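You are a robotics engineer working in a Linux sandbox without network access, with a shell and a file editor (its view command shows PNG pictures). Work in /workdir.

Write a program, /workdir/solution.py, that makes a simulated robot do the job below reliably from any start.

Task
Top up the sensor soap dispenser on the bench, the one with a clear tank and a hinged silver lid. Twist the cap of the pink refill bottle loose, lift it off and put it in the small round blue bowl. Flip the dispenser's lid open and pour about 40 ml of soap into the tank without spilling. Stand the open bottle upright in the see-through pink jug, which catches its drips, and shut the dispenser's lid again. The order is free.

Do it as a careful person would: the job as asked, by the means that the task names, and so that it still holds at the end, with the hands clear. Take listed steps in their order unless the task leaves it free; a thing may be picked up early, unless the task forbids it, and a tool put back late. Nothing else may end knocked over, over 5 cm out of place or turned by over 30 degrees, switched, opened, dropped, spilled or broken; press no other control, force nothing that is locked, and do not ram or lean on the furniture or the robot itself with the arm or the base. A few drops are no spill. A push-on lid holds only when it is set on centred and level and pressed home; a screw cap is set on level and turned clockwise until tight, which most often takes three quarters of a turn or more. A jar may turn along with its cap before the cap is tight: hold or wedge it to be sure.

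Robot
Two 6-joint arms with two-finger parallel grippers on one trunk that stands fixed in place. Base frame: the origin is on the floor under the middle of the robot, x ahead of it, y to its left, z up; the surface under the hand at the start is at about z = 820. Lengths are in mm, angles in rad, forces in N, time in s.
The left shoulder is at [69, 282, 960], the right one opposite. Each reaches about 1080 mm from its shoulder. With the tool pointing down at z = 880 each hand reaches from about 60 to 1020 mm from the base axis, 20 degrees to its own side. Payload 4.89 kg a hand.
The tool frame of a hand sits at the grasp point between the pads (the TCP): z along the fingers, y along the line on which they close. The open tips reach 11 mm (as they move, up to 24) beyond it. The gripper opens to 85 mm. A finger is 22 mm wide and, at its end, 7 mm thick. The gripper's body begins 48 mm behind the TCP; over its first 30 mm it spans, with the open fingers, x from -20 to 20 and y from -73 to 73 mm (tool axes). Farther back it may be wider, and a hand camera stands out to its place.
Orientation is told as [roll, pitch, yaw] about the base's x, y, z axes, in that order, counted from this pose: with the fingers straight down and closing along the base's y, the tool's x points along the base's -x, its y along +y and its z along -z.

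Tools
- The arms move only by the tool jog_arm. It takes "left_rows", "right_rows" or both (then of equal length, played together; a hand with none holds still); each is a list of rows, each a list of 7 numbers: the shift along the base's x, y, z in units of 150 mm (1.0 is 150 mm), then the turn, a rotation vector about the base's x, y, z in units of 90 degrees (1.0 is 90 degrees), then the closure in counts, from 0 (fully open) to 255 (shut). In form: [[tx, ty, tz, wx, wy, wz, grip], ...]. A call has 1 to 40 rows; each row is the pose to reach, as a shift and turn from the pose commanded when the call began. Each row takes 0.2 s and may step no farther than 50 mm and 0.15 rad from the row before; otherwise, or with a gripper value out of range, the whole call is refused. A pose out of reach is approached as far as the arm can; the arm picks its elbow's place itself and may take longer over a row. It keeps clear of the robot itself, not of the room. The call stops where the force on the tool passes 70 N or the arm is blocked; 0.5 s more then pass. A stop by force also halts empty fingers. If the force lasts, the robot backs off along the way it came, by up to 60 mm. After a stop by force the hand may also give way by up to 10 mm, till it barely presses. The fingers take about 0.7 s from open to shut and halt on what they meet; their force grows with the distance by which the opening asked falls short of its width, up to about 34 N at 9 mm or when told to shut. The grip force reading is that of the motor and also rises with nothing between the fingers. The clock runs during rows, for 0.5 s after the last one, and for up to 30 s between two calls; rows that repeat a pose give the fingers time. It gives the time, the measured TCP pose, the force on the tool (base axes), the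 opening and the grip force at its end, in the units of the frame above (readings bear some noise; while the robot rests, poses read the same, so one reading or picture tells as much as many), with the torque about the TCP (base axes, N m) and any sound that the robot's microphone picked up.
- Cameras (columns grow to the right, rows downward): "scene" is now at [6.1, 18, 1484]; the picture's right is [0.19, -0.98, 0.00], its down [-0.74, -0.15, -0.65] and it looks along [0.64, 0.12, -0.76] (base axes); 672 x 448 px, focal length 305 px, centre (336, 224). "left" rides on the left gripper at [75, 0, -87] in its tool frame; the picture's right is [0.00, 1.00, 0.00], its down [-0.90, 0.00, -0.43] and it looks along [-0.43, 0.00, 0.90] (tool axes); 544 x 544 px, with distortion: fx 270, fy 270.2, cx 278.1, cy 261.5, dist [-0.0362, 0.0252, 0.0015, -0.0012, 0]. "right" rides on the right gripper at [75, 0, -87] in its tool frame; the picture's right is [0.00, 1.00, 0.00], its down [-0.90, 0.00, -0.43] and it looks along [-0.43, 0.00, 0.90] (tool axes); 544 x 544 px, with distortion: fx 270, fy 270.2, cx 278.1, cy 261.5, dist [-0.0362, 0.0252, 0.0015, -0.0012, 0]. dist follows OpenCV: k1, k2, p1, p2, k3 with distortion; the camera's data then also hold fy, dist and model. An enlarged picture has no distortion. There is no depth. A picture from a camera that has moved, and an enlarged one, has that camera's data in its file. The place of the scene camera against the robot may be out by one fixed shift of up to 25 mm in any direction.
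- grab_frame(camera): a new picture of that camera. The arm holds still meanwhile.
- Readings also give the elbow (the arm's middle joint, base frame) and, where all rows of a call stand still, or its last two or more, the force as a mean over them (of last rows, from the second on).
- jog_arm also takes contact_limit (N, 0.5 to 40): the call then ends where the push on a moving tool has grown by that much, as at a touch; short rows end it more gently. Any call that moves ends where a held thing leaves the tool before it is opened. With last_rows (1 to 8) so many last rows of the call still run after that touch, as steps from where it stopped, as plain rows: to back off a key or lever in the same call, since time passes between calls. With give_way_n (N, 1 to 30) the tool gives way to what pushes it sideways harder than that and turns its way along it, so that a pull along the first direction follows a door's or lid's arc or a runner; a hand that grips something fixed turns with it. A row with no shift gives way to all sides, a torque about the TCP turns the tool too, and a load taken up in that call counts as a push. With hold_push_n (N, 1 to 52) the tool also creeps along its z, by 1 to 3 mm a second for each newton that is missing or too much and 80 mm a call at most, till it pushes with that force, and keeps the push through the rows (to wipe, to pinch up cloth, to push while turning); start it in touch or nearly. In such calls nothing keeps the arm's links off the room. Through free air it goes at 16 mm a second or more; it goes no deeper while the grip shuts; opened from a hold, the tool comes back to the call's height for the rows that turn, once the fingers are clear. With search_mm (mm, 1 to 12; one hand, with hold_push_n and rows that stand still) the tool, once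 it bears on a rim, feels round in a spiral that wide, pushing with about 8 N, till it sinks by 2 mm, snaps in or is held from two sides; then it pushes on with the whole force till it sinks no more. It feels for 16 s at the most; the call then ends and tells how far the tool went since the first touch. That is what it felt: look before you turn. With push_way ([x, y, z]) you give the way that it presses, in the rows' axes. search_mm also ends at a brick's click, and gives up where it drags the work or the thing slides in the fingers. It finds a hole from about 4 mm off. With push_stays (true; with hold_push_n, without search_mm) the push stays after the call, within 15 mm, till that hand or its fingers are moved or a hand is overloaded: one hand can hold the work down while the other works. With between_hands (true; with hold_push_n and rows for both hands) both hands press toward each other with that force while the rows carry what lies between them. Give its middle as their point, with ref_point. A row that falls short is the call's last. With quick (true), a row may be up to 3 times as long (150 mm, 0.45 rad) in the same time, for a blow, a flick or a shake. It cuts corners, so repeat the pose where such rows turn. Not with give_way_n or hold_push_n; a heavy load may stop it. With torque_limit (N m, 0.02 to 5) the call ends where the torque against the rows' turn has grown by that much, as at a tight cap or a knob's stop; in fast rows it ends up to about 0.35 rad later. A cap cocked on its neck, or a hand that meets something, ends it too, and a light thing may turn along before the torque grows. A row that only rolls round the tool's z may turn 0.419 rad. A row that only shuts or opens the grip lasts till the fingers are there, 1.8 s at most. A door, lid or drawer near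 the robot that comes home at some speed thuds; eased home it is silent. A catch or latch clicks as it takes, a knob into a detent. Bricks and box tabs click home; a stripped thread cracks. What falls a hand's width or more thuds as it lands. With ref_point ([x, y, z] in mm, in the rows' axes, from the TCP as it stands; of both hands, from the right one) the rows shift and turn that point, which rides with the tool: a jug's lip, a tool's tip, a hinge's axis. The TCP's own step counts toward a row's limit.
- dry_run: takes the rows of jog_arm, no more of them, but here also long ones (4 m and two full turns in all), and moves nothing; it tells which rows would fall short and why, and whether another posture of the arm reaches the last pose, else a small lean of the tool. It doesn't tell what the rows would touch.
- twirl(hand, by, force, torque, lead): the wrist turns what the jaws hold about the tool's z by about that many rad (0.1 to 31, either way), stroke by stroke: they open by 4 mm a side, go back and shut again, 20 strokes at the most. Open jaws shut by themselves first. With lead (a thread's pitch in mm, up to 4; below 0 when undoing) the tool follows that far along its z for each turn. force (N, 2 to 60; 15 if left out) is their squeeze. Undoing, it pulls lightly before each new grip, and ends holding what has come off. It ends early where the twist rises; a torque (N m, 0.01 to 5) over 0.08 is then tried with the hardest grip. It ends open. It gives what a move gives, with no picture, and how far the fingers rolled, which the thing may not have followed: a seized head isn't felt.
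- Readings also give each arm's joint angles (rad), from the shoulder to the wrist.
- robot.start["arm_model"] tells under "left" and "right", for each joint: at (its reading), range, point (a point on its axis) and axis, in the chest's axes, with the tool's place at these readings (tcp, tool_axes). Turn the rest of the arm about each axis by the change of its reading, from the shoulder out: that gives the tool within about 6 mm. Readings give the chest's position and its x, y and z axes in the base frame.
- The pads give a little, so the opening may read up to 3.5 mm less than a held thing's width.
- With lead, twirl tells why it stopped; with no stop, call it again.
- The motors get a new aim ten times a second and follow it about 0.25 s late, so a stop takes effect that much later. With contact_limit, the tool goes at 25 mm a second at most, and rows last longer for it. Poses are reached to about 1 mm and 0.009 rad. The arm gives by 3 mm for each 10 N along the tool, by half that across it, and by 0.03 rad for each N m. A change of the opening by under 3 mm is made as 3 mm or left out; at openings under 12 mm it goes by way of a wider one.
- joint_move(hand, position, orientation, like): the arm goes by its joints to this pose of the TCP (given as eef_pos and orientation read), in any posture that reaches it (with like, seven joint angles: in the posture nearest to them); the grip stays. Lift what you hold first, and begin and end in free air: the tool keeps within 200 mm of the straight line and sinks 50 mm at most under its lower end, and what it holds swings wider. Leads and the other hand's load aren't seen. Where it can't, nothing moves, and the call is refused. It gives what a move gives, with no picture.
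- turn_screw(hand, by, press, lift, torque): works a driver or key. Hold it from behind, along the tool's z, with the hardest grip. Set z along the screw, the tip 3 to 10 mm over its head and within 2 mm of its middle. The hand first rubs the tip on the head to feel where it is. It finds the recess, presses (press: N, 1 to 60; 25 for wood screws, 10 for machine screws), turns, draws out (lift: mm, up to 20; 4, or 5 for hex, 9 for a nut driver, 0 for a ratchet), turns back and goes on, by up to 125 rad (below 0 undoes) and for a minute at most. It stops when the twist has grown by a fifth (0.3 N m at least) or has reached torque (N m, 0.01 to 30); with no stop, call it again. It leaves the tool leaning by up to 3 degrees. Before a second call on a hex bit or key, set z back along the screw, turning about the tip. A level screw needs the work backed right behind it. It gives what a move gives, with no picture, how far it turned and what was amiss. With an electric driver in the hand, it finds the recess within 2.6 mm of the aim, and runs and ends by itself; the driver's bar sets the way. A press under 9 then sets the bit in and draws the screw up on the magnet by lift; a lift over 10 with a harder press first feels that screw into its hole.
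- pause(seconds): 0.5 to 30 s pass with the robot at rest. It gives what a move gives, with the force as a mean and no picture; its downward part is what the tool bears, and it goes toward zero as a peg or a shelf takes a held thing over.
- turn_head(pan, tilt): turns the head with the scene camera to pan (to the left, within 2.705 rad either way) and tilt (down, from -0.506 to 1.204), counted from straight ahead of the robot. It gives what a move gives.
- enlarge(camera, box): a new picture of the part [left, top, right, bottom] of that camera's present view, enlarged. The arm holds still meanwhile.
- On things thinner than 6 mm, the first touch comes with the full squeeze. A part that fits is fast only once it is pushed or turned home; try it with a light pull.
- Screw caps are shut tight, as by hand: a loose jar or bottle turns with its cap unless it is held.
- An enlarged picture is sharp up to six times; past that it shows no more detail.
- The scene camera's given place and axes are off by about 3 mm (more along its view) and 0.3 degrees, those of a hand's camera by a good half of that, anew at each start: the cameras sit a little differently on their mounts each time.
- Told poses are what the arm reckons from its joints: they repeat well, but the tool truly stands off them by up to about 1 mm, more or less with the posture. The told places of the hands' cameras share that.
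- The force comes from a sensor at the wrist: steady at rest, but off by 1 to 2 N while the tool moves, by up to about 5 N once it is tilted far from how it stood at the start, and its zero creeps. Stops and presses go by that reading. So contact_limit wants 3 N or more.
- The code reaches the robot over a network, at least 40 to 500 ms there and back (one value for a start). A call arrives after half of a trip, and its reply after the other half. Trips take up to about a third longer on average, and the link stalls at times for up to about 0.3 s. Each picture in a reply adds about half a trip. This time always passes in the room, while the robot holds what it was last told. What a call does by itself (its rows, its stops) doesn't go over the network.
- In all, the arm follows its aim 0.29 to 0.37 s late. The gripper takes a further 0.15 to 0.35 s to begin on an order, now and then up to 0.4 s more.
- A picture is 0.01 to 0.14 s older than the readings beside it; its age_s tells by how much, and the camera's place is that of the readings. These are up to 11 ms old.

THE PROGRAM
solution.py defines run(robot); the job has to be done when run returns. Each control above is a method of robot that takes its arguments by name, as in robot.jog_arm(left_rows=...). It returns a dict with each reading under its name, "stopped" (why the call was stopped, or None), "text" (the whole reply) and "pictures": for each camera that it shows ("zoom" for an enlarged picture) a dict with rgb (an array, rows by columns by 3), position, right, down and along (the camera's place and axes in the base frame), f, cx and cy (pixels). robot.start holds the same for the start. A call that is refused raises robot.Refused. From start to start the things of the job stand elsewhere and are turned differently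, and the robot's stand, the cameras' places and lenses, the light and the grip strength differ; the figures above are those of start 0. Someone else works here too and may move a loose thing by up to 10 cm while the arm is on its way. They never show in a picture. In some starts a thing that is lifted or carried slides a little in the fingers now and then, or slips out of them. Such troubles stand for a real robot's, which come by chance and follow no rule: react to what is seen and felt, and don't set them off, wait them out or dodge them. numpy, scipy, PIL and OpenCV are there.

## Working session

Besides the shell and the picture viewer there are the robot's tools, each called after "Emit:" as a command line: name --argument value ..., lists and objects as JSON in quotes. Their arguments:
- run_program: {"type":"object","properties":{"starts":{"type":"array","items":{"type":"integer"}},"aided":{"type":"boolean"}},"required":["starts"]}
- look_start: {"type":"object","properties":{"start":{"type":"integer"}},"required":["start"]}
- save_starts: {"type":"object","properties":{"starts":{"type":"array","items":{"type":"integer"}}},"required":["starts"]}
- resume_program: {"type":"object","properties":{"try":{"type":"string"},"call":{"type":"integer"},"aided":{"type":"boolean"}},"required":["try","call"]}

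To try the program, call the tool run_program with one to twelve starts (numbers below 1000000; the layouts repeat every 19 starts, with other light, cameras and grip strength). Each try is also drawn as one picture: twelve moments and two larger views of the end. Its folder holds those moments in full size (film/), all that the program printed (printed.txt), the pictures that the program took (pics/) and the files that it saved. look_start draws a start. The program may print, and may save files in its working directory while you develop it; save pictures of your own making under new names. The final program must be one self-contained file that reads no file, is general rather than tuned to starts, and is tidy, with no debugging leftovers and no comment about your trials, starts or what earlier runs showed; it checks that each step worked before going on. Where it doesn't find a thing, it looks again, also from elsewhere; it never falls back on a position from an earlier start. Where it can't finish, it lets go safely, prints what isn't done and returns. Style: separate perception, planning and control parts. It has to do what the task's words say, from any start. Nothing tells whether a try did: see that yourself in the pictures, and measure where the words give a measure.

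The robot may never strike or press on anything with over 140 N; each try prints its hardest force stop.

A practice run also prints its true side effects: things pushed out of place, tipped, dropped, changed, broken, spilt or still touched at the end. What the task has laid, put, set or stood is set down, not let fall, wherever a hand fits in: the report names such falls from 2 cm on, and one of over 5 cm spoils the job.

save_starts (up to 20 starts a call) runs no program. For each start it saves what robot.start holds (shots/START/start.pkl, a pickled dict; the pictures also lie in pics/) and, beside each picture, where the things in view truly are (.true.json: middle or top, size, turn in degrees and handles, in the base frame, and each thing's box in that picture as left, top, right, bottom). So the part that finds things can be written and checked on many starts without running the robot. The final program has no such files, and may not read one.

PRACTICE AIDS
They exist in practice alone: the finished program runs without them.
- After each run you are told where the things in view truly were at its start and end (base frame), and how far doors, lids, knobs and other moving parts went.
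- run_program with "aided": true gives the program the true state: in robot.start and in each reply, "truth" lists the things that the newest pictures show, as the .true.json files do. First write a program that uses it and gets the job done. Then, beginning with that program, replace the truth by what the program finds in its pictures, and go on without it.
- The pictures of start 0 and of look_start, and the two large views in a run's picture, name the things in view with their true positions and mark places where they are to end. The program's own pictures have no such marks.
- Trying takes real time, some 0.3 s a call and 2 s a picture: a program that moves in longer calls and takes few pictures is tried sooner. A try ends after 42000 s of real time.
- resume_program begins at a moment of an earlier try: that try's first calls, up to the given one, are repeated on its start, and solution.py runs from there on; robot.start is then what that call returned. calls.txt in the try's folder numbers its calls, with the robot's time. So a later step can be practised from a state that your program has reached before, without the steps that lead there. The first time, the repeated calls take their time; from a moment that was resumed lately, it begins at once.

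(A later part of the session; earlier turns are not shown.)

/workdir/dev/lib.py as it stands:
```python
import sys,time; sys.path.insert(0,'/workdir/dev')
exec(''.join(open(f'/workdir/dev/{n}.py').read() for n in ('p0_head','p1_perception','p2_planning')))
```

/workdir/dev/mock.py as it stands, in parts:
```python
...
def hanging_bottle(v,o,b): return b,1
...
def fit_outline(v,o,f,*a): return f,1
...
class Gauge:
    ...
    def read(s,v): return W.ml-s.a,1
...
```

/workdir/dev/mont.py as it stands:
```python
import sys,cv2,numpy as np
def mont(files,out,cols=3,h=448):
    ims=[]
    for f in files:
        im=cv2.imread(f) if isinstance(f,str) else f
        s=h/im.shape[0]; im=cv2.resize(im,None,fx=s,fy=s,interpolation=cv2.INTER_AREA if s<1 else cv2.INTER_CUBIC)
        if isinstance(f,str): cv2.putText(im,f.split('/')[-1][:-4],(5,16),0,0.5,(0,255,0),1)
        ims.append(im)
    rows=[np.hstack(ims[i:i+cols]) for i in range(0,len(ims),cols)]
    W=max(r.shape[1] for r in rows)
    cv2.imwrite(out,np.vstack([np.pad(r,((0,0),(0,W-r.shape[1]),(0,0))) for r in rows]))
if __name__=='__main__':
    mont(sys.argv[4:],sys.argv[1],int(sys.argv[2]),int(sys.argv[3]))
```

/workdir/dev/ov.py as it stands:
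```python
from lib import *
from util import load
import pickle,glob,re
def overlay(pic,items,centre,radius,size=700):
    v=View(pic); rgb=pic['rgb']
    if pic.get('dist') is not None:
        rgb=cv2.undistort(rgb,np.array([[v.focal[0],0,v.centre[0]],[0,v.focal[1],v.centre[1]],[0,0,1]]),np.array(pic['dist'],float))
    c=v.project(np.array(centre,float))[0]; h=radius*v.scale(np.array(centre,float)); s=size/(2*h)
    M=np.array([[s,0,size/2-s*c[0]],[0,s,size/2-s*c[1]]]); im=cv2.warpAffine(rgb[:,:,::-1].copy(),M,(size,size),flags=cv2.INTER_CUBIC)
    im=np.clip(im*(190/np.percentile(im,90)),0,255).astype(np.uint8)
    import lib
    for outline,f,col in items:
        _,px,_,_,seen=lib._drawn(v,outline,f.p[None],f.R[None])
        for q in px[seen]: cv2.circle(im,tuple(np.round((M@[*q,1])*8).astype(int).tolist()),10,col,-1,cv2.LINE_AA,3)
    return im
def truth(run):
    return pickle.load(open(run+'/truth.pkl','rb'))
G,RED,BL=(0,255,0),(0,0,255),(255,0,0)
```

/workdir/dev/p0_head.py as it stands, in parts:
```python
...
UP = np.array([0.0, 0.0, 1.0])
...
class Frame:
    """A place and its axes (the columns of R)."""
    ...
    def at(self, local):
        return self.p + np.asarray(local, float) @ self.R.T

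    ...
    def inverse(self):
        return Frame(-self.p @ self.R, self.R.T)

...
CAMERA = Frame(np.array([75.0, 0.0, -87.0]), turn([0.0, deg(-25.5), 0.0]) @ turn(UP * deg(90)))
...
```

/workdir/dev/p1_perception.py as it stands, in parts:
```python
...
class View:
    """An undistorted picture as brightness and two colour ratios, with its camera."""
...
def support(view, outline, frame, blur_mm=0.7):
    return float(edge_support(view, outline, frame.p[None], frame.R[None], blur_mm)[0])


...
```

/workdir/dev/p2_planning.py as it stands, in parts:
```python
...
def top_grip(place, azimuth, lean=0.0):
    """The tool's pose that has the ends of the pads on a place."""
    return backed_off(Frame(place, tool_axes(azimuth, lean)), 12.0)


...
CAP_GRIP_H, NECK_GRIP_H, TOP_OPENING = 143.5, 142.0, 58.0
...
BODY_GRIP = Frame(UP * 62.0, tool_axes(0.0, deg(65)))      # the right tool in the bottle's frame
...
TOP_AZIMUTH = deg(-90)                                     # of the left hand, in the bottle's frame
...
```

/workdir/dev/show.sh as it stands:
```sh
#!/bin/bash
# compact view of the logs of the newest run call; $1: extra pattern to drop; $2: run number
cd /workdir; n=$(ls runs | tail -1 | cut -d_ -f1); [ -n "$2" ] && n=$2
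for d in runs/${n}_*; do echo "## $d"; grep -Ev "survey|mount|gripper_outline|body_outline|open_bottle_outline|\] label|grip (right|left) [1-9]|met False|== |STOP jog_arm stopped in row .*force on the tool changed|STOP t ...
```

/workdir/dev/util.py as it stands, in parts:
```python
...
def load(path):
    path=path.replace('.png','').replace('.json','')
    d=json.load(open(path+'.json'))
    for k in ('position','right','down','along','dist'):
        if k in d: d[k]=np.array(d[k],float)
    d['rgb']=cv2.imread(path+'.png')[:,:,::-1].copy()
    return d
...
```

```bash
cd /workdir; dev/show.sh "soap_in_sight|cap_in_bowl True|plan_handover|cap_on_bottle True|grip |feel |fit |hang |SOUND" 020 | cut -c1-130 | grep -v "^$" | head -220
```

```text
## runs/020_start19
[8 t14] pinpoint dispenser score 0.71 [526.3, -51.1] err [-0.0, 0.0] yaw -1.5
[22 t46] pinpoint open dispenser score 0.75 [526.6, -48.7] err [0.5, 0.7] yaw 0.1
[26 t57] pinpoint bottle score 0.92 [614.4, 84.0] err [1.4, -0.0]
[51 t136] pinpoint bowl score 0.97 [422.4, 194.7] err [1.4, 0.7]
[58 t148] pinpoint bowl score 0.94 [422.4, 195.4] err [0.4, 0.4]
[62 t156] pinpoint open dispenser score 0.45 [526.3, -50.0] err [0.2, -0.6] yaw -0.1
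73/0.9 76/5.2 75/7.3 76/10.3 75/12.0 77/15.1 77/17.6 77/20.2 76/22.4 77/24.1 78/27.1 77/28.0 79/30.1 78/31.4 80/34.0 79/36.1 79/37
[174 t314] pinpoint open bottle score 0.94 [428.3, 426.5] err [3.3, -0.5]
[174 t314] pinpoint jug score 0.85 [445.9, 429.3] err [0.9, 1.3]
[177 t322] pinpoint open dispenser score 0.75 [526.6, -48.4] err [0.5, 1.0] yaw 0.2
[183 t340] pinpoint dispenser score 0.75 [526.4, -49.1] err [0.3, 0.2] yaw 0.1
## runs/020_start20
[8 t14] pinpoint dispenser score 0.73 [515.4, -291.5] err [0.3, 1.1] yaw 1.4
[22 t46] pinpoint open dispenser score 0.75 [515.7, -289.2] err [0.1, 2.3] yaw 0.6
[26 t58] pinpoint bottle score 0.90 [614.6, -4.2] err [0.6, -0.2]
[52 t143] pinpoint bowl score 0.95 [530.2, 173.6] err [0.2, 0.6]
[59 t156] pinpoint bowl score 0.81 [531.0, 174.7] err [0.0, 0.7]
[63 t164] pinpoint open dispenser score 0.45 [515.5, -291.2] err [-0.1, 0.2] yaw 0.3
76/1.7 78/6.0 78/9.0 78/11.6 78/14.6 78/16.8 78/18.5 79/21.9 79/24.5 79/27.1 79/27.5 80/29.2 81/31.8 81/32.7 82/35.3 82/36.6 83/39
[174 t328] pinpoint open bottle score 0.96 [575.2, 382.6] err [2.2, -0.4]
[174 t328] pinpoint jug score 0.80 [572.9, 384.8] err [-0.1, 1.8]
[177 t337] pinpoint open dispenser score 0.74 [515.8, -289.0] err [0.2, 2.5] yaw 0.7
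[183 t355] pinpoint dispenser score 0.75 [515.4, -290.1] err [-0.2, 1.3] yaw 1.1
## runs/020_start22
[8 t14] pinpoint dispenser score 0.70 [559.0, -228.1] err [1.0, -0.5] yaw -1.2
[22 t50] pinpoint open dispenser score 0.76 [559.7, -226.1] err [1.2, 0.4] yaw -0.0
[26 t61] pinpoint bottle score 0.93 [457.1, 83.1] err [0.1, -0.9]
[52 t147] pinpoint bowl score 0.97 [474.0, 288.1] err [-1.0, 0.1]
[59 t161] pinpoint bowl score 0.96 [474.4, 288.0] err [-0.6, -0.0]
[63 t170] pinpoint open dispenser score 0.57 [558.5, -227.6] err [0.0, -1.2] yaw 0.2
[66 t176] SLIDE 0.62 [1.1, 0.0, -1.8] -2.9  true-est [1.6, -0.1, -0.1] tilt 32.0/31
[93 t210] SLIDE 0.67 [-0.5, -0.0, -1.5] 2.9  true-est [1.6, 0.4, -0.2] tilt 70.6/70
75/3.0 76/5.6 76/7.3 76/10.3 77/13.3 77/15.5 76/17.2 77/20.6 [129 t256] SLIDE 0.58 [0.6, 0.0, 0.6] -0.2  true-est [2.1, -0.6, -0.6
78/23.2 [132 t260] SLIDE 0.58 [-0.0, 0.0, 0.0] 0.8  true-est [1.3, -0.5, 0.2] tilt 78.5/77
78/25.4 [135 t263] SLIDE 0.58 [1.0, 0.0, 0.6] -0.4  true-est [2.4, -0.2, -0.2] tilt 76.8/76
77/25.8 [138 t267] SLIDE 0.57 [-0.0, 0.0, -0.3] 1.5  true-est [1.6, -0.1, 0.1] tilt 80.2/78
79/27.5 [141 t271] SLIDE 0.56 [1.4, -0.0, 1.2] -1.3  true-est [1.6, 0.4, -0.3] tilt 78.1/78
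79/29.7 [144 t274] SLIDE 0.57 [-0.2, -0.0, -0.0] 1.6  true-est [1.6, -0.6, 0.4] tilt 81.1/79
79/31.4 [147 t278] SLIDE 0.57 [-0.4, 0.0, -0.3] 1.0  true-est [2.2, -0.4, 0.3] tilt 81.4/79
80/34.8 [150 t282] SLIDE 0.58 [-0.4, -0.0, -0.3] 1.3  true-est [1.8, -0.3, 0.6] tilt 82.0/80
81/37.0 [153 t285] SLIDE 0.57 [-0.0, 0.0, -0.6] 1.5  true-est [1.7, -0.1, 0.8] tilt 82.0/80
81/37.4 [156 t289] SLIDE 0.57 [-0.6, 0.0, -0.0] 1.0  true-est [2.5, 0.4, 0.5] tilt 82.5/81
82/40.4 [163 t316] SLIDE 0.63 [1.1, -0.0, -1.7] -3.4  true-est [1.4, 0.1, 0.7] tilt 3.6/4
[174 t346] pinpoint jug score 0.69 [523.1, 487.0] err [-1.9, -2.0]
[181 t364] pinpoint open bottle score 0.96 [521.4, 487.6] err [0.4, -0.4]
[181 t364] pinpoint jug score 0.81 [523.8, 490.2] err [-1.2, 1.2]
[184 t372] pinpoint open dispenser score 0.76 [560.2, -226.4] err [1.8, 0.0] yaw 0.1
[190 t391] pinpoint dispenser score 0.75 [559.6, -226.5] err [1.2, -0.1] yaw 0.0
## runs/020_start23
[8 t15] pinpoint dispenser score 0.77 [562.0, -457.0] err [1.0, 1.6] yaw -0.7
[22 t48] pinpoint open dispenser score 0.65 [563.6, -458.8] err [2.0, 0.6] yaw -0.0
[26 t60] pinpoint bottle score 0.94 [508.9, -130.0] err [0.9, 1.0]
[51 t137] pinpoint bowl score 0.97 [444.1, 67.2] err [0.1, 2.2]
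[58 t150] pinpoint bowl score 0.84 [445.2, 69.0] err [0.2, 2.0]
[62 t157] pinpoint open dispenser score 0.67 [563.2, -461.9] err [1.7, -2.5] yaw 0.8
73/1.7 75/6.5 76/11.6 76/15.1 76/18.5 75/21.1 76/23.7 75/25.8 76/26.2 77/28.0 77/30.5 78/32.7 77/34.0 79/37.0 79/38.3 79/41.7 [160
[167 t305] pinpoint open bottle score 0.96 [499.8, 363.5] err [1.8, 1.5]
[167 t305] pinpoint jug score 0.83 [500.2, 364.5] err [-0.8, 3.5]
[170 t313] pinpoint open dispenser score 0.67 [563.3, -458.3] err [1.8, 1.1] yaw -0.3
[176 t330] pinpoint dispenser score 0.77 [562.7, -457.9] err [1.1, 1.5] yaw -0.5
## runs/020_start24
[8 t12] pinpoint dispenser score 0.76 [459.7, -111.6] err [-0.6, 1.2] yaw 0.8
[22 t49] pinpoint open dispenser score 0.79 [462.3, -110.1] err [0.6, 1.4] yaw -0.1
[26 t58] pinpoint bottle score 0.94 [462.5, 30.3] err [0.5, 0.3]
[51 t143] pinpoint bowl score 0.97 [536.9, 185.8] err [-0.1, 1.8]
[58 t157] pinpoint bowl score 0.94 [538.2, 187.2] err [0.2, 1.2]
[62 t166] pinpoint open dispenser score 0.69 [463.3, -113.1] err [1.6, -1.6] yaw -2.5
71/2.2 71/3.9 71/6.0 72/6.9 [107 t234] SLIDE 0.69 [3.9, -0.0, 0.5] 2.6  true-est [-0.1, -0.4, -0.9] tilt 74.9/76
75/16.8 73/16.3 73/19.8 74/23.7 [119 t250] SLIDE 0.69 [-0.0, 0.0, 1.2] 6.7  true-est [-0.8, -0.1, -2.3] tilt 79.9/81
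80/37.4 74/37.4 75/38.3 76/40.4 [145 t319] pinpoint jug score 0.61 [481.9, 338.8] err [-2.1, 0.8]
[152 t338] pinpoint open bottle score 0.97 [484.0, 338.3] err [2.0, 0.3]
[152 t338] pinpoint jug score 0.83 [482.2, 338.4] err [-1.8, 0.4]
[155 t344] pinpoint open dispenser score 0.77 [462.3, -110.4] err [0.7, 1.1] yaw 0.1
[161 t363] pinpoint dispenser score 0.75 [461.6, -110.3] err [-0.1, 1.2] yaw 0.2
## runs/020_start25
[8 t13] pinpoint dispenser score 0.74 [471.5, -339.1] err [-0.7, 0.7] yaw 0.7
[22 t50] pinpoint open dispenser score 0.81 [473.3, -338.9] err [0.4, 1.0] yaw -0.1
[26 t59] pinpoint bottle score 0.93 [435.9, -122.0] err [0.9, -1.0]
[40 t87] SLIDE 0.59 [-0.4, -0.0, -0.3] 0.4  true-est [1.0, 0.3, 1.0] tilt 0.3/1
[51 t145] pinpoint bowl score 0.97 [441.4, 194.8] err [0.4, 0.8]
[58 t159] pinpoint bowl score 0.96 [441.8, 194.7] err [0.8, 0.7]
[60 t161] SLIDE 0.54 [-1.8, -0.0, -3.0] -2.5  true-est [1.3, -0.3, 0.7] tilt 2.4/3
[62 t168] pinpoint open dispenser score 0.61 [476.2, -341.7] err [3.4, -1.8] yaw -0.6
[65 t174] SLIDE 0.58 [0.0, 0.0, 0.3] 0.0  true-est [1.2, 0.1, 0.8] tilt 35.2/34
[68 t179] SLIDE 0.55 [0.4, 0.0, -0.3] 0.6  true-est [0.1, -0.2, 1.5] tilt 48.5/47
[71 t182] SLIDE 0.58 [-0.4, -0.0, 0.6] 0.4  true-est [0.3, 0.1, 0.7] tilt 51.0/50
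[74 t186] SLIDE 0.56 [-0.4, -0.0, 0.0] 0.8  true-est [0.7, -0.1, 2.1] tilt 53.7/52
[77 t190] SLIDE 0.54 [-0.4, -0.0, 0.3] 0.4  true-est [0.8, -0.1, 1.5] tilt 56.0/55
[80 t194] SLIDE 0.56 [-0.6, -0.0, -0.0] 1.2  true-est [0.9, 0.3, 1.4] tilt 59.0/57
[83 t198] SLIDE 0.56 [-0.4, -0.0, 0.3] 0.8  true-est [0.7, -0.7, 1.0] tilt 61.6/60
[86 t202] SLIDE 0.54 [-0.0, -0.0, 0.0] 0.6  true-est [1.4, 0.0, 1.3] tilt 63.5/62
[89 t206] SLIDE 0.56 [-1.0, -0.0, -0.3] 0.6  true-est [1.3, -0.5, 1.3] tilt 66.2/65
[92 t210] SLIDE 0.54 [-0.0, -0.0, 0.0] 1.4  true-est [-0.2, 0.0, 1.7] tilt 69.2/67
[95 t213] SLIDE 0.53 [-0.6, -0.0, -0.0] 1.0  true-est [1.4, -0.3, 1.5] tilt 71.5/70
[98 t217] SLIDE 0.54 [-0.4, -0.0, 0.3] 0.6  true-est [1.0, -0.2, 0.8] tilt 73.6/72
[101 t221] SLIDE 0.50 [-0.4, -0.0, 0.3] 0.8  true-est [0.7, 0.7, 1.1] tilt 76.5/75
[104 t225] SLIDE 0.53 [-0.0, -0.0, -0.3] 1.0  true-est [0.5, -0.3, 1.2] tilt 78.9/77
78/0.9 [107 t229] SLIDE 0.54 [-0.0, -0.0, 0.0] 1.5  true-est [0.2, 0.2, 1.4] tilt 82.0/80
80/6.0 [110 t233] SLIDE 0.52 [-0.4, -0.0, -0.3] 1.4  true-est [0.8, 0.3, 1.6] tilt 82.0/80
81/8.6 [113 t237] SLIDE 0.55 [-0.6, 0.0, 0.3] 0.6  true-est [0.8, -0.0, 0.9] tilt 80.9/79
80/11.6 [116 t241] SLIDE 0.55 [-0.6, -0.0, -0.0] 1.0  true-est [0.5, 0.2, 1.1] tilt 81.8/80
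81/14.6 [119 t245] SLIDE 0.49 [-0.6, -0.0, -0.0] 1.2  true-est [0.7, 0.3, 0.9] tilt 81.6/80
80/16.3 [122 t249] SLIDE 0.53 [-1.0, -0.0, 0.0] 1.0  true-est [0.6, -0.8, 1.1] tilt 82.3/81
81/19.8 [125 t253] SLIDE 0.53 [-0.4, 0.0, 0.0] 1.8  true-est [0.3, -0.2, 1.7] tilt 83.5/81
82/22.4 [128 t256] SLIDE 0.53 [-0.4, 0.0, 0.0] 1.0  true-est [0.4, 0.2, 1.1] tilt 82.5/81
81/24.5 [131 t260] SLIDE 0.53 [-0.4, 0.0, -0.6] 1.8  true-est [0.5, 0.1, 1.4] tilt 83.3/81
82/26.7 [134 t264] SLIDE 0.55 [-0.0, -0.0, 0.6] 0.6  true-est [0.5, -0.5, 0.9] tilt 82.1/81
82/27.5 [137 t268] SLIDE 0.53 [-0.6, 0.0, 0.3] 1.2  true-est [0.2, -0.4, 1.3] tilt 83.5/81
82/28.8 [140 t271] SLIDE 0.54 [-0.4, -0.0, 0.0] 1.0  true-est [0.6, -0.1, 1.1] tilt 84.6/83
84/31.4 [143 t275] SLIDE 0.52 [-0.4, 0.0, -0.3] 1.0  true-est [0.5, -0.1, 1.6] tilt 84.5/83
84/32.7 [146 t279] SLIDE 0.52 [-0.6, -0.0, -0.0] 1.0  true-est [0.9, 0.4, 1.8] tilt 85.3/84
84/35.3 [149 t283] SLIDE 0.51 [-0.4, -0.0, -0.6] 1.8  true-est [0.7, 0.3, 0.9] tilt 86.4/84
85/37.4 [152 t286] SLIDE 0.51 [-0.6, -0.0, -0.3] 2.0  true-est [0.2, 0.0, 1.1] tilt 86.8/84
85/38.3 [155 t290] SLIDE 0.54 [-0.4, -0.0, 0.3] 0.8  true-est [0.3, -0.1, 1.1] tilt 85.9/84
85/40.9 [162 t317] SLIDE 0.46 [0.0, -0.0, 0.0] 0.0  true-est [0.7, 0.3, 1.0] tilt 0.3/0
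[172 t345] pinpoint jug score 0.64 [501.6, 415.7] err [-1.4, -1.3]
[179 t364] pinpoint open bottle score 0.93 [486.8, 413.4] err [1.8, 0.4]
[179 t364] pinpoint jug score 0.84 [503.1, 419.6] err [0.1, 2.6]
[182 t369] pinpoint open dispenser score 0.81 [472.8, -338.6] err [-0.1, 1.3] yaw 0.1
[188 t388] pinpoint dispenser score 0.73 [472.4, -339.2] err [-0.5, 0.7] yaw -0.2
## runs/020_start28
[8 t10] pinpoint dispenser score 0.72 [604.5, -131.3] err [-0.2, 0.9] yaw 0.7
[22 t42] pinpoint open dispenser score 0.77 [605.4, -131.2] err [-0.5, -0.1] yaw -0.0
[26 t50] pinpoint bottle score 0.93 [572.7, 26.2] err [-0.3, 0.2]
[52 t131] pinpoint bowl score 0.83 [472.1, 198.3] err [-0.9, 1.3]
[59 t144] pinpoint bowl score 0.89 [471.9, 197.5] err [-1.1, 0.5]
[63 t151] pinpoint open dispenser score 0.63 [605.3, -130.3] err [-0.5, 0.8] yaw 0.8
73/3.9 73/6.0 73/7.7 74/11.2 74/13.8 74/16.3 74/18.9 74/21.1 74/22.4 75/24.9 75/26.7 76/28.8 76/30.1 77/32.3 77/34.4 77/35.7 78/37
[174 t311] pinpoint open bottle score 0.96 [583.1, 383.9] err [1.1, -0.1]
[174 t311] pinpoint jug score 0.87 [582.3, 383.2] err [-0.7, 2.2]
[177 t316] pinpoint open dispenser score 0.76 [605.8, -130.7] err [-0.0, 0.4] yaw -0.0
[183 t334] pinpoint dispenser score 0.73 [604.9, -131.2] err [-1.0, -0.0] yaw 0.0
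## runs/020_start29
[8 t16] pinpoint dispenser score 0.77 [493.7, -136.8] err [1.0, 0.5] yaw -0.0
[22 t53] pinpoint open dispenser score 0.77 [493.9, -135.1] err [0.8, 0.3] yaw 1.1
[26 t67] pinpoint bottle score 0.92 [561.1, 20.7] err [-0.9, -0.3]
[52 t162] pinpoint bowl score 0.95 [366.7, -53.7] err [-1.3, 1.3]
[59 t177] pinpoint bowl score 0.91 [366.9, -53.9] err [-1.1, 1.1]
[63 t186] pinpoint open dispenser score 0.46 [493.6, -137.4] err [0.4, -2.0] yaw 1.3
73/0.9 75/5.2 75/7.7 76/10.8 75/13.8 75/16.3 76/18.5 76/20.2 77/22.8 76/24.9 77/26.7 77/28.0 79/30.5 79/32.7 79/34.0 79/36.6 79/37
[174 t397] pinpoint open bottle score 0.95 [384.3, 317.2] err [0.3, -0.8]
[174 t397] pinpoint jug score 0.86 [401.2, 317.8] err [-1.8, 1.8]
[177 t407] pinpoint open dispenser score 0.78 [493.6, -135.4] err [0.5, -0.0] yaw 1.1
[183 t427] pinpoint dispenser score 0.79 [494.0, -136.0] err [0.9, -0.6] yaw 0.7
## runs/020_start34
[8 t10] pinpoint dispenser score 0.83 [452.5, -241.2] err [0.0, 0.8] yaw 0.4
[22 t43] pinpoint open dispenser score 0.77 [449.9, -240.7] err [-1.6, 0.3] yaw 0.6
[26 t51] pinpoint bottle score 0.94 [583.1, -50.8] err [1.1, -1.8]
[30 t59] STOP jog_arm stopped in row 3 (left hand): the held thing left the tool; the commanded pose is now the measured one
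[31 t61] TROUBLE in fetch_bottle the bottle slipped out of the left hand
[34 t64] pinpoint bottle score 0.94 [577.4, -52.8] err [0.4, -1.8]
[59 t145] pinpoint bowl score 0.97 [497.5, 119.3] err [0.5, -0.7]
[66 t158] pinpoint bowl score 0.89 [497.3, 118.8] err [0.3, -1.2]
[68 t159] SLIDE 0.46 [-1.4, 0.0, -1.5] -0.9  true-est [0.0, -1.0, 0.5] tilt 0.8/1
[70 t166] pinpoint open dispenser score 0.66 [451.6, -243.6] err [0.1, -2.6] yaw 0.6
[73 t173] SLIDE 0.46 [-2.2, 0.0, -1.8] 0.7  true-est [-0.7, -0.5, 0.9] tilt 35.2/33
[76 t177] SLIDE 0.46 [-2.1, -0.0, -1.8] 0.6  true-est [-0.6, -0.2, 0.7] tilt 48.8/47
[79 t181] SLIDE 0.47 [-2.5, 0.0, -2.4] 1.0  true-est [0.4, -0.2, 0.9] tilt 51.4/49
[82 t184] SLIDE 0.46 [-2.5, 0.0, -2.1] 1.0  true-est [-0.0, -0.5, 0.5] tilt 54.2/52
[85 t187] SLIDE 0.48 [-2.5, -0.0, -2.1] 0.6  true-est [0.6, -0.8, 0.7] tilt 56.1/54
[88 t190] SLIDE 0.47 [-2.2, 0.0, -2.1] 0.7  true-est [0.0, -0.8, 0.3] tilt 58.5/57
[91 t193] SLIDE 0.46 [-2.0, -0.0, -2.2] 0.3  true-est [0.1, -0.5, 0.3] tilt 60.9/60
[94 t196] SLIDE 0.47 [-2.5, 0.0, -2.1] 0.6  true-est [0.7, -0.1, 0.7] tilt 63.4/62
[97 t200] SLIDE 0.48 [-2.2, -0.0, -2.1] 1.1  true-est [-0.6, -0.6, 0.5] tilt 66.9/65
[100 t203] SLIDE 0.46 [-2.0, -0.0, -2.7] 0.5  true-est [0.7, -0.6, 0.9] tilt 68.4/67
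[103 t206] SLIDE 0.46 [-2.2, -0.0, -2.7] 2.5  true-est [-1.4, -0.8, 1.1] tilt 72.8/69
[106 t210] SLIDE 0.44 [-2.0, -0.0, -1.8] 1.3  true-est [-0.4, 0.1, 0.7] tilt 74.2/72
73/3.4 73/6.0 73/7.3 74/10.3 74/13.3 74/15.1 75/18.9 75/21.9 75/24.5 75/26.7 75/27.5 76/29.2 77/32.3 77/34.4 77/36.1 78/37.8 79/41
[178 t328] pinpoint open bottle score 0.94 [513.8, 291.2] err [1.8, -2.8]
[178 t328] pinpoint jug score 0.87 [528.1, 288.5] err [0.1, 0.5]
[181 t333] pinpoint open dispenser score 0.76 [450.7, -239.7] err [-0.7, 1.3] yaw -0.3
[187 t350] pinpoint dispenser score 0.78 [451.3, -239.9] err [-0.1, 1.0] yaw 1.9
## runs/020_start35
[8 t11] pinpoint dispenser score 0.78 [523.0, -430.4] err [1.0, 0.8] yaw -1.5
[22 t46] pinpoint open dispenser score 0.81 [521.2, -430.4] err [-0.1, 1.0] yaw 0.8
[26 t54] pinpoint bottle score 0.92 [621.0, -9.0] err [-0.0, 2.0]
[51 t140] pinpoint bowl score 0.92 [567.9, 95.6] err [-1.1, 3.6]
[58 t154] MOVED bowl [569.0, 92.0, 840.0] [570.0, 95.0, 840.0]
[58 t154] pinpoint bowl score 0.95 [569.1, 98.6] err [-0.9, 3.6]
[62 t162] pinpoint open dispenser score 0.57 [520.0, -426.2] err [-1.2, 5.2] yaw -0.6
[101 t215] SLIDE 0.65 [1.8, -0.0, 3.9] -2.3  true-est [0.7, -0.1, -3.2] tilt 73.1/74
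[107 t221] SLIDE 0.64 [-1.2, 0.0, -5.7] 2.4  true-est [0.2, 0.1, 2.6] tilt 80.5/79
81/4.3 [110 t224] SLIDE 0.64 [1.4, -0.0, 5.4] -2.8  true-est [0.9, 0.5, -3.8] tilt 75.1/77
75/4.3 [113 t227] SLIDE 0.61 [-1.6, -0.0, -5.1] 2.4  true-est [1.2, -0.1, 2.1] tilt 80.3/79
80/4.3 [116 t230] SLIDE 0.62 [1.0, -0.0, 5.1] -2.0  true-est [0.8, 0.4, -3.9] tilt 76.3/77
76/4.3 [119 t233] SLIDE 0.59 [-1.6, -0.0, -5.1] 2.4  true-est [1.1, 0.3, 2.2] tilt 80.3/79
80/4.3 [122 t236] SLIDE 0.64 [0.8, -0.0, 5.1] -2.0  true-est [1.1, 0.5, -3.2] tilt 75.7/76
76/4.3 [125 t239] SLIDE 0.64 [-0.6, -0.0, -5.4] 2.5  true-est [-0.0, 0.7, 2.1] tilt 80.7/79
81/4.3 [128 t242] SLIDE 0.65 [0.6, -0.0, 5.1] -1.8  true-est [0.7, 0.7, -2.9] tilt 76.3/76
76/4.3 [131 t245] SLIDE 0.64 [-1.0, 0.0, -5.4] 2.0  true-est [0.2, 0.4, 1.8] tilt 79.8/78
80/4.3 [134 t248] SLIDE 0.64 [1.0, 0.0, 6.0] -2.8  true-est [0.9, 0.5, -3.0] tilt 75.4/76
75/4.3 [137 t251] SLIDE 0.65 [-1.6, 0.0, -5.7] 2.4  true-est [1.0, 0.7, 1.7] tilt 80.4/79
80/4.3 [140 t254] SLIDE 0.62 [1.6, 0.0, 5.7] -2.3  true-est [0.6, -0.2, -3.3] tilt 75.6/76
76/4.3 [143 t257] SLIDE 0.63 [-1.2, -0.0, -5.4] 2.4  true-est [-0.0, 0.6, 2.8] tilt 80.4/79
80/4.3 [146 t260] SLIDE 0.64 [0.6, -0.0, 5.1] -2.0  true-est [0.6, -0.1, -3.1] tilt 76.3/77
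76/4.3 [149 t263] SLIDE 0.63 [-1.2, -0.0, -5.4] 2.0  true-est [0.1, 0.7, 2.3] tilt 79.8/78
80/4.3 [152 t266] SLIDE 0.65 [1.1, 0.0, 5.9] -2.6  true-est [0.9, 0.0, -3.0] tilt 75.4/76
75/4.3 [155 t269] SLIDE 0.64 [-0.8, -0.0, -5.4] 2.0  true-est [0.6, 0.9, 1.7] tilt 79.9/79
80/4.7 [158 t272] SLIDE 0.62 [0.5, 0.0, 4.8] -1.0  true-est [0.1, -0.2, -2.6] tilt 77.2/77
77/4.3 78/4.3 79/10.3 [167 t282] SLIDE 0.59 [0.9, 0.0, -4.5] 2.8  true-est [1.6, 0.3, 2.2] tilt 81.6/80
82/14.2 79/14.2 80/15.5 [176 t292] SLIDE 0.61 [0.5, 0.0, 4.8] -1.0  true-est [0.9, 0.7, -2.6] tilt 80.0/80
80/18.5 [179 t295] SLIDE 0.63 [-1.0, 0.0, -5.1] 1.2  true-est [0.7, 0.6, 2.3] tilt 82.3/81
82/18.5 81/18.5 [185 t302] SLIDE 0.62 [1.3, 0.0, 5.4] -1.5  true-est [0.8, 0.7, -3.0] tilt 80.0/80
80/21.5 [188 t305] SLIDE 0.59 [-1.4, 0.0, -5.4] 1.6  true-est [1.8, 0.4, 2.0] tilt 83.7/82
84/21.5 82/21.5 83/25.8 83/27.5 84/30.1 84/31.4 85/34.8 85/36.6 86/39.1 [229 t385] pinpoint jug score 0.66 [576.9, 225.8] err [-1.
[236 t403] pinpoint open bottle score 0.94 [577.2, 227.7] err [0.2, 0.7]
[236 t403] pinpoint jug score 0.83 [577.0, 225.7] err [-1.0, 2.7]
[239 t409] pinpoint open dispenser score 0.78 [521.2, -430.7] err [-0.0, 0.7] yaw 0.9
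[245 t427] pinpoint dispenser score 0.84 [522.3, -430.9] err [1.0, 0.4] yaw 0.2
## runs/020_start36
[8 t12] pinpoint dispenser score 0.72 [456.3, -234.2] err [0.6, -0.1] yaw -0.9
[22 t46] pinpoint open dispenser score 0.77 [457.2, -232.3] err [0.5, 0.6] yaw 0.7
[26 t56] pinpoint bottle score 0.36 [382.4, -38.1] err [0.4, -1.1]
[34 t67] pinpoint bottle score 0.00 [382.4, -38.4] err [0.4, -1.4]
[42 t78] pinpoint bottle score 0.28 [382.5, -37.9] err [0.5, -0.9]
[50 t92] pinpoint bottle score 0.57 [382.4, -37.8] err [0.4, -0.8]
[66 t119] cap_on_bottle False
[66 t119] TROUBLE in undo_cap the bottle's top is not where it should be
[70 t134] pinpoint bowl score 0.97 [370.2, 165.9] err [0.2, -0.1]
```

```bash
cd /workdir; for s in 19 25 29 34 20 22; do echo "## $s"; sed -n '/== pass_to_left/,/== shut_lid/p' runs/020_start$s/log.txt | grep -v "gripper_out\|plan_hand" | cut -c1-150; done
```

```text
## 19
[153 t259] == pass_to_left
[157 t274] label 0.74 [0.4, -0.0, -0.6] 0.0  true-est [-0.5, -0.0, -0.4] tilt 0.2/0
[159 t278] fit mouth_outline 0.94 [0.0, -1.6, -0.0] [0.0, 0.0, 0.0]  inhand [-0.2, 0.2, 73.5] 0
[161 t282] feel left met False at [461.1, 149.2, 1103.7] short 0.8
[162 t284] grip left 0 -> 27.2 F [-0.1, 0.3, 1.0]
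[163 t286] grip right 85 -> 85.1 F [1.7, 2.3, 2.2]
[165 t292] == stand_bottle_in_jug
[167 t297] pinpoint jug score 0.63 [445.4, 429.6] err [0.4, 1.6]
[167 t297] fit open_bottle_outline 0.63 [-0.1, -0.8, -0.5] [-0.5, -0.1, -0.0]  inhand [210.2, 762.9, 10.2] 0
[167 t297] hang 0.63 [-0.2, -6.7, 2.9] [-7.5, -0.1, 0.0]  true-est [0.3, 8.7, -2.3] tilt 7.7/0
[170 t309] STOP jog_arm stopped in row 6 (left hand): the force on the tool changed by as much as was asked; the commanded pose now li
[170 t309] feel left met True at [449.1, 430.0, 979.4] short 18.1
[171 t311] grip left 58 -> 58.9 F [0.2, -0.3, -0.2]
[172 t312] == check_bottle_in_jug
[174 t314] pinpoint open bottle score 0.94 [428.3, 426.5] err [3.3, -0.5]
[174 t314] pinpoint jug score 0.85 [445.9, 429.3] err [0.9, 1.3]
[175 t316] == shut_lid
## 25
[159 t303] == pass_to_left
[162 t317] SLIDE 0.46 [0.0, -0.0, 0.0] 0.0  true-est [0.7, 0.3, 1.0] tilt 0.3/0
[164 t322] fit mouth_outline 0.93 [-1.0, -2.0, 0.0] [0.0, 0.0, 0.0]  inhand [-2.6, 0.5, 72.1] 0
[166 t327] feel left met False at [511.1, 47.2, 1039.4] short 0.6
[167 t329] grip left 0 -> 27.2 F [0.3, 0.7, 0.8]
[168 t331] grip right 85 -> 85.3 F [1.3, -1.5, 0.0]
[170 t337] == stand_bottle_in_jug
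[172 t345] pinpoint jug score 0.64 [501.6, 415.7] err [-1.4, -1.3]
[172 t345] fit open_bottle_outline 0.63 [-0.1, -0.4, 0.2] [-0.6, -0.1, 0.0]  inhand [239.3, 749.8, 54.0] 0
[172 t345] hang 0.63 [-0.3, -6.3, -6.9] [-6.6, -0.1, 0.0]  true-est [-0.1, 9.0, 2.7] tilt 6.7/0
[175 t358] STOP jog_arm stopped in row 8 (left hand): the force on the tool changed by as much as was asked; the commanded pose now li
[175 t358] feel left met True at [505.7, 416.3, 984.2] short 13.1
[176 t360] grip left 58 -> 58.8 F [-0.4, -0.5, 0.1]
[177 t362] == check_bottle_in_jug
[179 t364] pinpoint open bottle score 0.93 [486.8, 413.4] err [1.8, 0.4]
[179 t364] pinpoint jug score 0.84 [503.1, 419.6] err [0.1, 2.6]
[180 t367] == shut_lid
## 29
[154 t333] == pass_to_left
[157 t348] label 0.84 [-0.4, -0.0, -0.3] 0.0  true-est [1.4, -0.3, 1.4] tilt 0.1/0
[159 t354] fit mouth_outline 0.94 [0.5, -0.9, -0.0] [0.0, 0.0, 0.0]  inhand [1.0, -0.3, 75.1] 0
[161 t359] feel left met False at [511.0, 48.9, 1038.6] short 0.5
[162 t361] grip left 0 -> 27.2 F [-0.2, -0.3, -0.1]
[163 t364] grip right 85 -> 85.2 F [2.0, 0.9, 4.5]
[165 t371] == stand_bottle_in_jug
[167 t378] pinpoint jug score 0.71 [400.0, 316.9] err [-3.0, 0.9]
[167 t378] fit open_bottle_outline 0.58 [-0.0, -0.2, 0.3] [-0.2, 0.0, -0.0]  inhand [190.4, 644.9, -40.7] 0
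[167 t378] hang 0.58 [0.0, -7.1, -0.7] [-7.2, 0.0, -0.0]  true-est [0.2, 7.9, 2.6] tilt 7.2/0
[170 t392] STOP jog_arm stopped in row 8 (left hand): the force on the tool changed by as much as was asked; the commanded pose now li
[170 t392] feel left met True at [402.6, 316.1, 978.5] short 13.5
[171 t394] grip left 58 -> 58.4 F [-0.2, -0.4, -0.6]
[172 t396] == check_bottle_in_jug
[174 t397] pinpoint open bottle score 0.95 [384.3, 317.2] err [0.3, -0.8]
[174 t397] pinpoint jug score 0.86 [401.2, 317.8] err [-1.8, 1.8]
[175 t401] == shut_lid
## 34
[158 t275] == pass_to_left
[161 t287] label 0.75 [0.4, -0.0, -0.3] -0.4  true-est [-1.4, -0.3, -1.4] tilt 0.6/1
[163 t293] fit mouth_outline 0.92 [-3.0, -2.8, 0.0] [0.0, 0.0, 0.0]  inhand [-1.2, -0.3, 72.1] 1
[165 t296] feel left met False at [559.2, 95.6, 1173.8] short 0.6
[166 t298] grip left 0 -> 26.8 F [0.9, 1.1, 1.2]
[167 t300] grip right 85 -> 85.2 F [2.5, 0.2, -1.9]
[169 t306] == stand_bottle_in_jug
[171 t311] pinpoint jug score 0.68 [528.0, 288.6] err [-0.0, 0.6]
[171 t311] fit open_bottle_outline 0.61 [-0.2, -0.0, -0.2] [-0.5, -0.1, -0.0]  inhand [253.5, 615.6, 78.9] 0
[171 t311] hang 0.61 [-0.3, -5.9, -4.5] [-6.5, -0.1, 0.0]  true-est [0.5, 9.0, 0.3] tilt 6.8/0
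[174 t323] STOP jog_arm stopped in row 7 (left hand): the force on the tool changed by as much as was asked; the commanded pose now li
[174 t323] feel left met True at [531.6, 288.5, 983.7] short 15.1
[175 t325] grip left 58 -> 58.8 F [-0.4, -0.5, 0.0]
[176 t327] == check_bottle_in_jug
[178 t328] pinpoint open bottle score 0.94 [513.8, 291.2] err [1.8, -2.8]
[178 t328] pinpoint jug score 0.87 [528.1, 288.5] err [0.1, 0.5]
[179 t331] == shut_lid
## 20
[154 t271] == pass_to_left
[157 t285] label 0.86 [1.0, 0.0, 0.3] -0.2  true-est [0.6, -0.4, -1.3] tilt 0.4/0
[159 t290] fit mouth_outline 0.91 [1.0, -0.4, -0.0] [0.0, 0.0, 0.0]  inhand [1.6, -0.3, 73.1] 0
[161 t294] feel left met False at [511.7, 50.2, 1038.5] short 0.7
[162 t296] grip left 0 -> 26.9 F [-0.8, -0.7, 0.6]
[163 t298] grip right 85 -> 85.1 F [2.5, -0.1, -2.1]
[165 t304] == stand_bottle_in_jug
[167 t311] pinpoint jug score 0.61 [572.9, 384.8] err [-0.1, 1.8]
[167 t311] fit open_bottle_outline 0.64 [-0.2, 0.1, 0.4] [0.4, 0.1, 0.0]  inhand [265.2, 715.7, 126.1] 1
[167 t311] hang 0.64 [-0.1, -0.4, -1.1] [0.4, 0.1, 0.0]  true-est [0.1, 0.6, 0.1] tilt 0.4/1
[170 t323] STOP jog_arm stopped in row 7 (left hand): the force on the tool changed by as much as was asked; the commanded pose now li
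[170 t323] feel left met True at [573.3, 384.2, 978.8] short 14.8
[171 t325] grip left 58 -> 57.5 F [-0.2, 0.9, 0.9]
[172 t327] == check_bottle_in_jug
[174 t328] pinpoint open bottle score 0.96 [575.2, 382.6] err [2.2, -0.4]
[174 t328] pinpoint jug score 0.80 [572.9, 384.8] err [-0.1, 1.8]
[175 t331] == shut_lid
## 22
[160 t302] == pass_to_left
[163 t316] SLIDE 0.63 [1.1, -0.0, -1.7] -3.4  true-est [1.4, 0.1, 0.7] tilt 3.6/4
[166 t323] fit mouth_outline 0.92 [0.0, -1.6, 0.0] [0.0, 0.0, 0.0]  inhand [2.0, -0.0, 69.0] 0
[168 t328] feel left met False at [513.9, 50.0, 1037.7] short 0.8
[169 t330] grip left 0 -> 26.8 F [1.8, 1.4, 2.4]
[170 t332] grip right 85 -> 85.2 F [3.9, 3.8, 3.3]
[172 t337] == stand_bottle_in_jug
[174 t346] pinpoint jug score 0.69 [523.1, 487.0] err [-1.9, -2.0]
[174 t346] fit open_bottle_outline 0.67 [-0.2, 0.2, 0.8] [0.1, -0.0, -0.0]  inhand [246.2, 816.8, 68.6] 1
[174 t346] hang 0.67 [-0.2, 1.0, -2.2] [1.1, -0.0, -0.0]  true-est [0.1, 1.2, 1.7] tilt 1.2/1
[177 t359] STOP jog_arm stopped in row 7 (left hand): the force on the tool changed by as much as was asked; the commanded pose now li
[177 t359] feel left met True at [523.0, 487.3, 978.6] short 14.6
[178 t361] grip left 58 -> 58.8 F [-0.2, -0.1, 0.7]
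[179 t363] == check_bottle_in_jug
[181 t364] pinpoint open bottle score 0.96 [521.4, 487.6] err [0.4, -0.4]
[181 t364] pinpoint jug score 0.81 [523.8, 490.2] err [-1.2, 1.2]
[182 t367] == shut_lid
```

```bash
cd /workdir/dev; cat t_dangle.py; cat > t_h2.py <<'E'
from ov import *
from mont import mont
import json
def pics(run,cam):
    return sorted(glob.glob(f'{run}/pics/*_{cam}.png'))
ims=[]
for s in (19,25,29,34,20,22):
    run=f'../runs/020_start{s}'; T=truth(run)
    log=open(run+'/log.txt').read()
    n=int(re.findall(r'\[(\d+) t\d+\] fit open_bottle_outline',log)[0])
    p,R,_=T[n][1]['left']; tool=Frame(p,R)
    best=min(pics(run,'left'),key=lambda f:np.linalg.norm(np.array(json.load(open(f[:-4]+'.json'))['position'])-(tool*CAMERA).p))
    pic=load(best); v=View(pic)
    known=tool*top_grip(UP*NECK_GRIP_H,TOP_AZIMUTH).inverse()
    seen,score=hanging_bottle(v,open_bottle_outline,known)
    print(s,best,score,support(v,open_bottle_outline,known),fit_outline(v,open_bottle_outline,known,(1,2,2,.03,.01,0),2.5)[1])
    ims.append(overlay(pic,[(open_bottle_outline,known,G),(open_bottle_outline,seen,RED)],known.at(UP*100),60,520))
mont(ims,'../v/a.png',3,520)
E
python3 t_h2.py
```

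```text
from ov import *
from mont import mont
def dangling_outline(eyes):
    return join(ring(eyes, MOUTH_H, NECK_R - 1.0, 16), ring(eyes, COLLAR_H - 3, 16.5, 8, deg(70)), flanks(eyes, (104, 27), (124, 16), 3),
                flanks(eyes, (4, BOTTLE_R), (SHOULDER_H, BOTTLE_R), 6), foot(eyes, 0.5, BOTTLE_R - 1, 18))
def hang(view,bottle,outline):
    drops, angles = (a.ravel() for a in np.meshgrid(np.arange(-4.5, 14, 1.5), np.radians(np.arange(-12, 12.1, 0.5))))
    axes = bottle.R @ Rotation.from_rotvec(np.outer(angles, [1.0, 0.0, 0.0])).as_matrix()
    places = bottle.at(UP * 138) - axes[:, :, 2] * (138 + drops[:, None])
    best = edge_support(view, outline, places, axes, 1.0).argmax()
    return fit_outline(view, outline, Frame(places[best], axes[best]), (1, 1, 2, 0.03, 0.01, 0), 2.0)
ims=[]
for run in sys.argv[1:]:
    T=truth(run); ks=sorted(T); fs=[f for f in sorted(glob.glob(run+'/pics/*.png')) if '/000' not in f]
    me=None
    for f,k in zip(fs,ks):
        if 'left' not in f: continue
        if me is None: me=mount_error(View(load(f)))
        if not(T[k][1]['left'][2]<30 and T[k][1]['right'][2]>80): continue
        tool=Frame(*T[k][1]['left'][:2]); B=tool*top_grip(UP*NECK_GRIP_H,TOP_AZIMUTH).inverse(); p=load(f); v=View(p,me)
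        g,s=hang(v,B,dangling_outline); rel=B.inverse()*g; t={x['name']:x for x in T[k][0]}.get('soap refill bottle')
        print(run[-11:],f[-12:-4],f'{s:.2f}',rel.at(UP*74).round(1),np.degrees(turn_vector(rel.R)).round(1),'true',t and B.local(t['centre']).round(1),t and t['tilt'])
        ims.append(overlay(p,[(dangling_outline,g,G)],B.at(UP*90),65,330))
mont(ims[:8],'../v/a.png',4,330)
19 ../runs/020_start19/pics/197_left.png 0.5119731252410101 0.5229846057624579 0.6446256667281741
25 ../runs/020_start25/pics/204_left.png 0.6299232492322221 0.5619025645278745 0.6645815416055771
29 ../runs/020_start29/pics/202_left.png 0.5837923498353629 0.6118852729472136 0.6245310975045347
34 ../runs/020_start34/pics/202_left.png 0.5821171535398013 0.5434954366875755 0.6225722442143103
20 ../runs/020_start20/pics/198_left.png 0.6353318284455111 0.6279842127151497 0.6421346269934366
22 ../runs/020_start22/pics/207_left.png 0.6761432784373502 0.6427122339180331 0.6776208844034713
```

View /workdir/v/a.png

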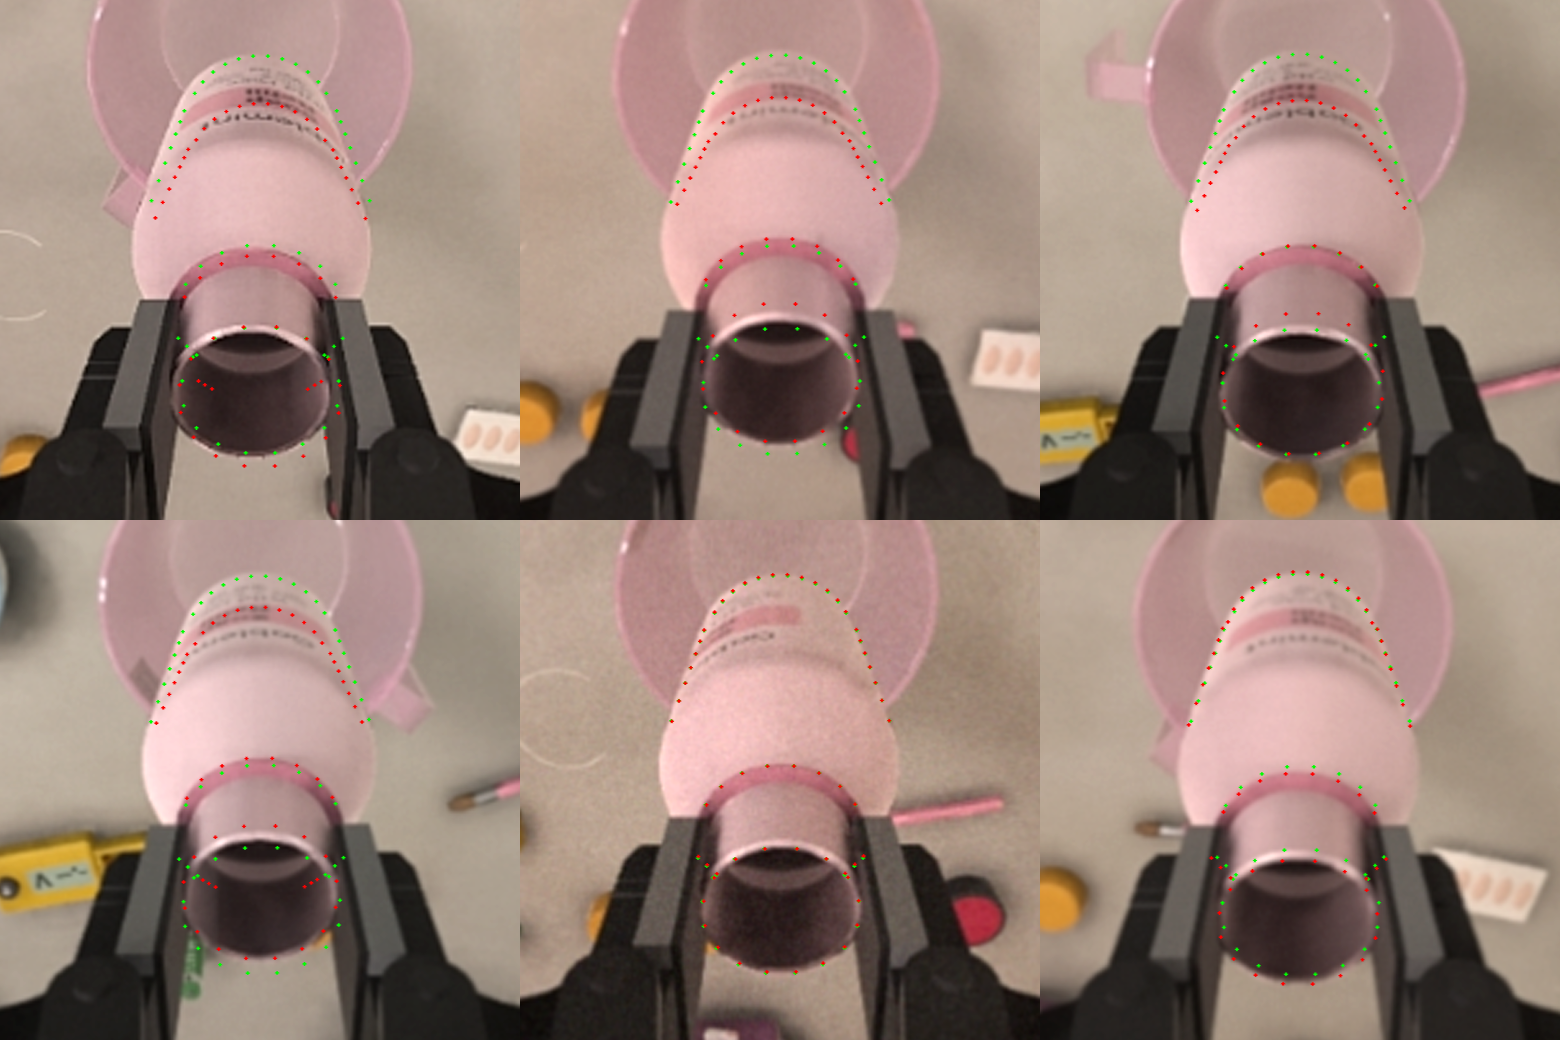

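```bash
cd /workdir/dev; cat > t_l2.py <<'E'
from ov import *
from mont import mont
import json
def seq(run):
    """(call, picture path) of the right camera while it holds the bottle"""
    T=truth(run); log=open(run+'/log.txt').read()
    calls=[int(l.split()[0]) for l in open(run+'/calls.txt') if l.split()[3] in ('grab_frame','enlarge')]
    fs=[f for f in sorted(glob.glob(run+'/pics/*.png')) if '/000' not in f]
    assert len(calls)==len(fs),(len(calls),len(fs))
    return T,list(zip(calls,fs))
if __name__=='__main__':
    ims=[]
    for s,ks in ((35,(38,60,101,107,110)),(34,(46,68,85,106,109)),(25,(38,60,101,107,162))):
        T,S=seq(f'../runs/020_start{s}')
        for k in ks:
            n,f=min([(n,f) for n,f in S if 'right' in f],key=lambda x:abs(x[0]-k))
            p,R,_=T[n][1]['right']; B=Frame(p,R)*BODY_GRIP.inverse()
            ims.append(overlay(load(f),[(body_outline,B,G)],B.at(UP*45),60,330))
    mont(ims,'../v/a.png',5,330)
E
python3 t_l2.py
```

```text
(no output)
```

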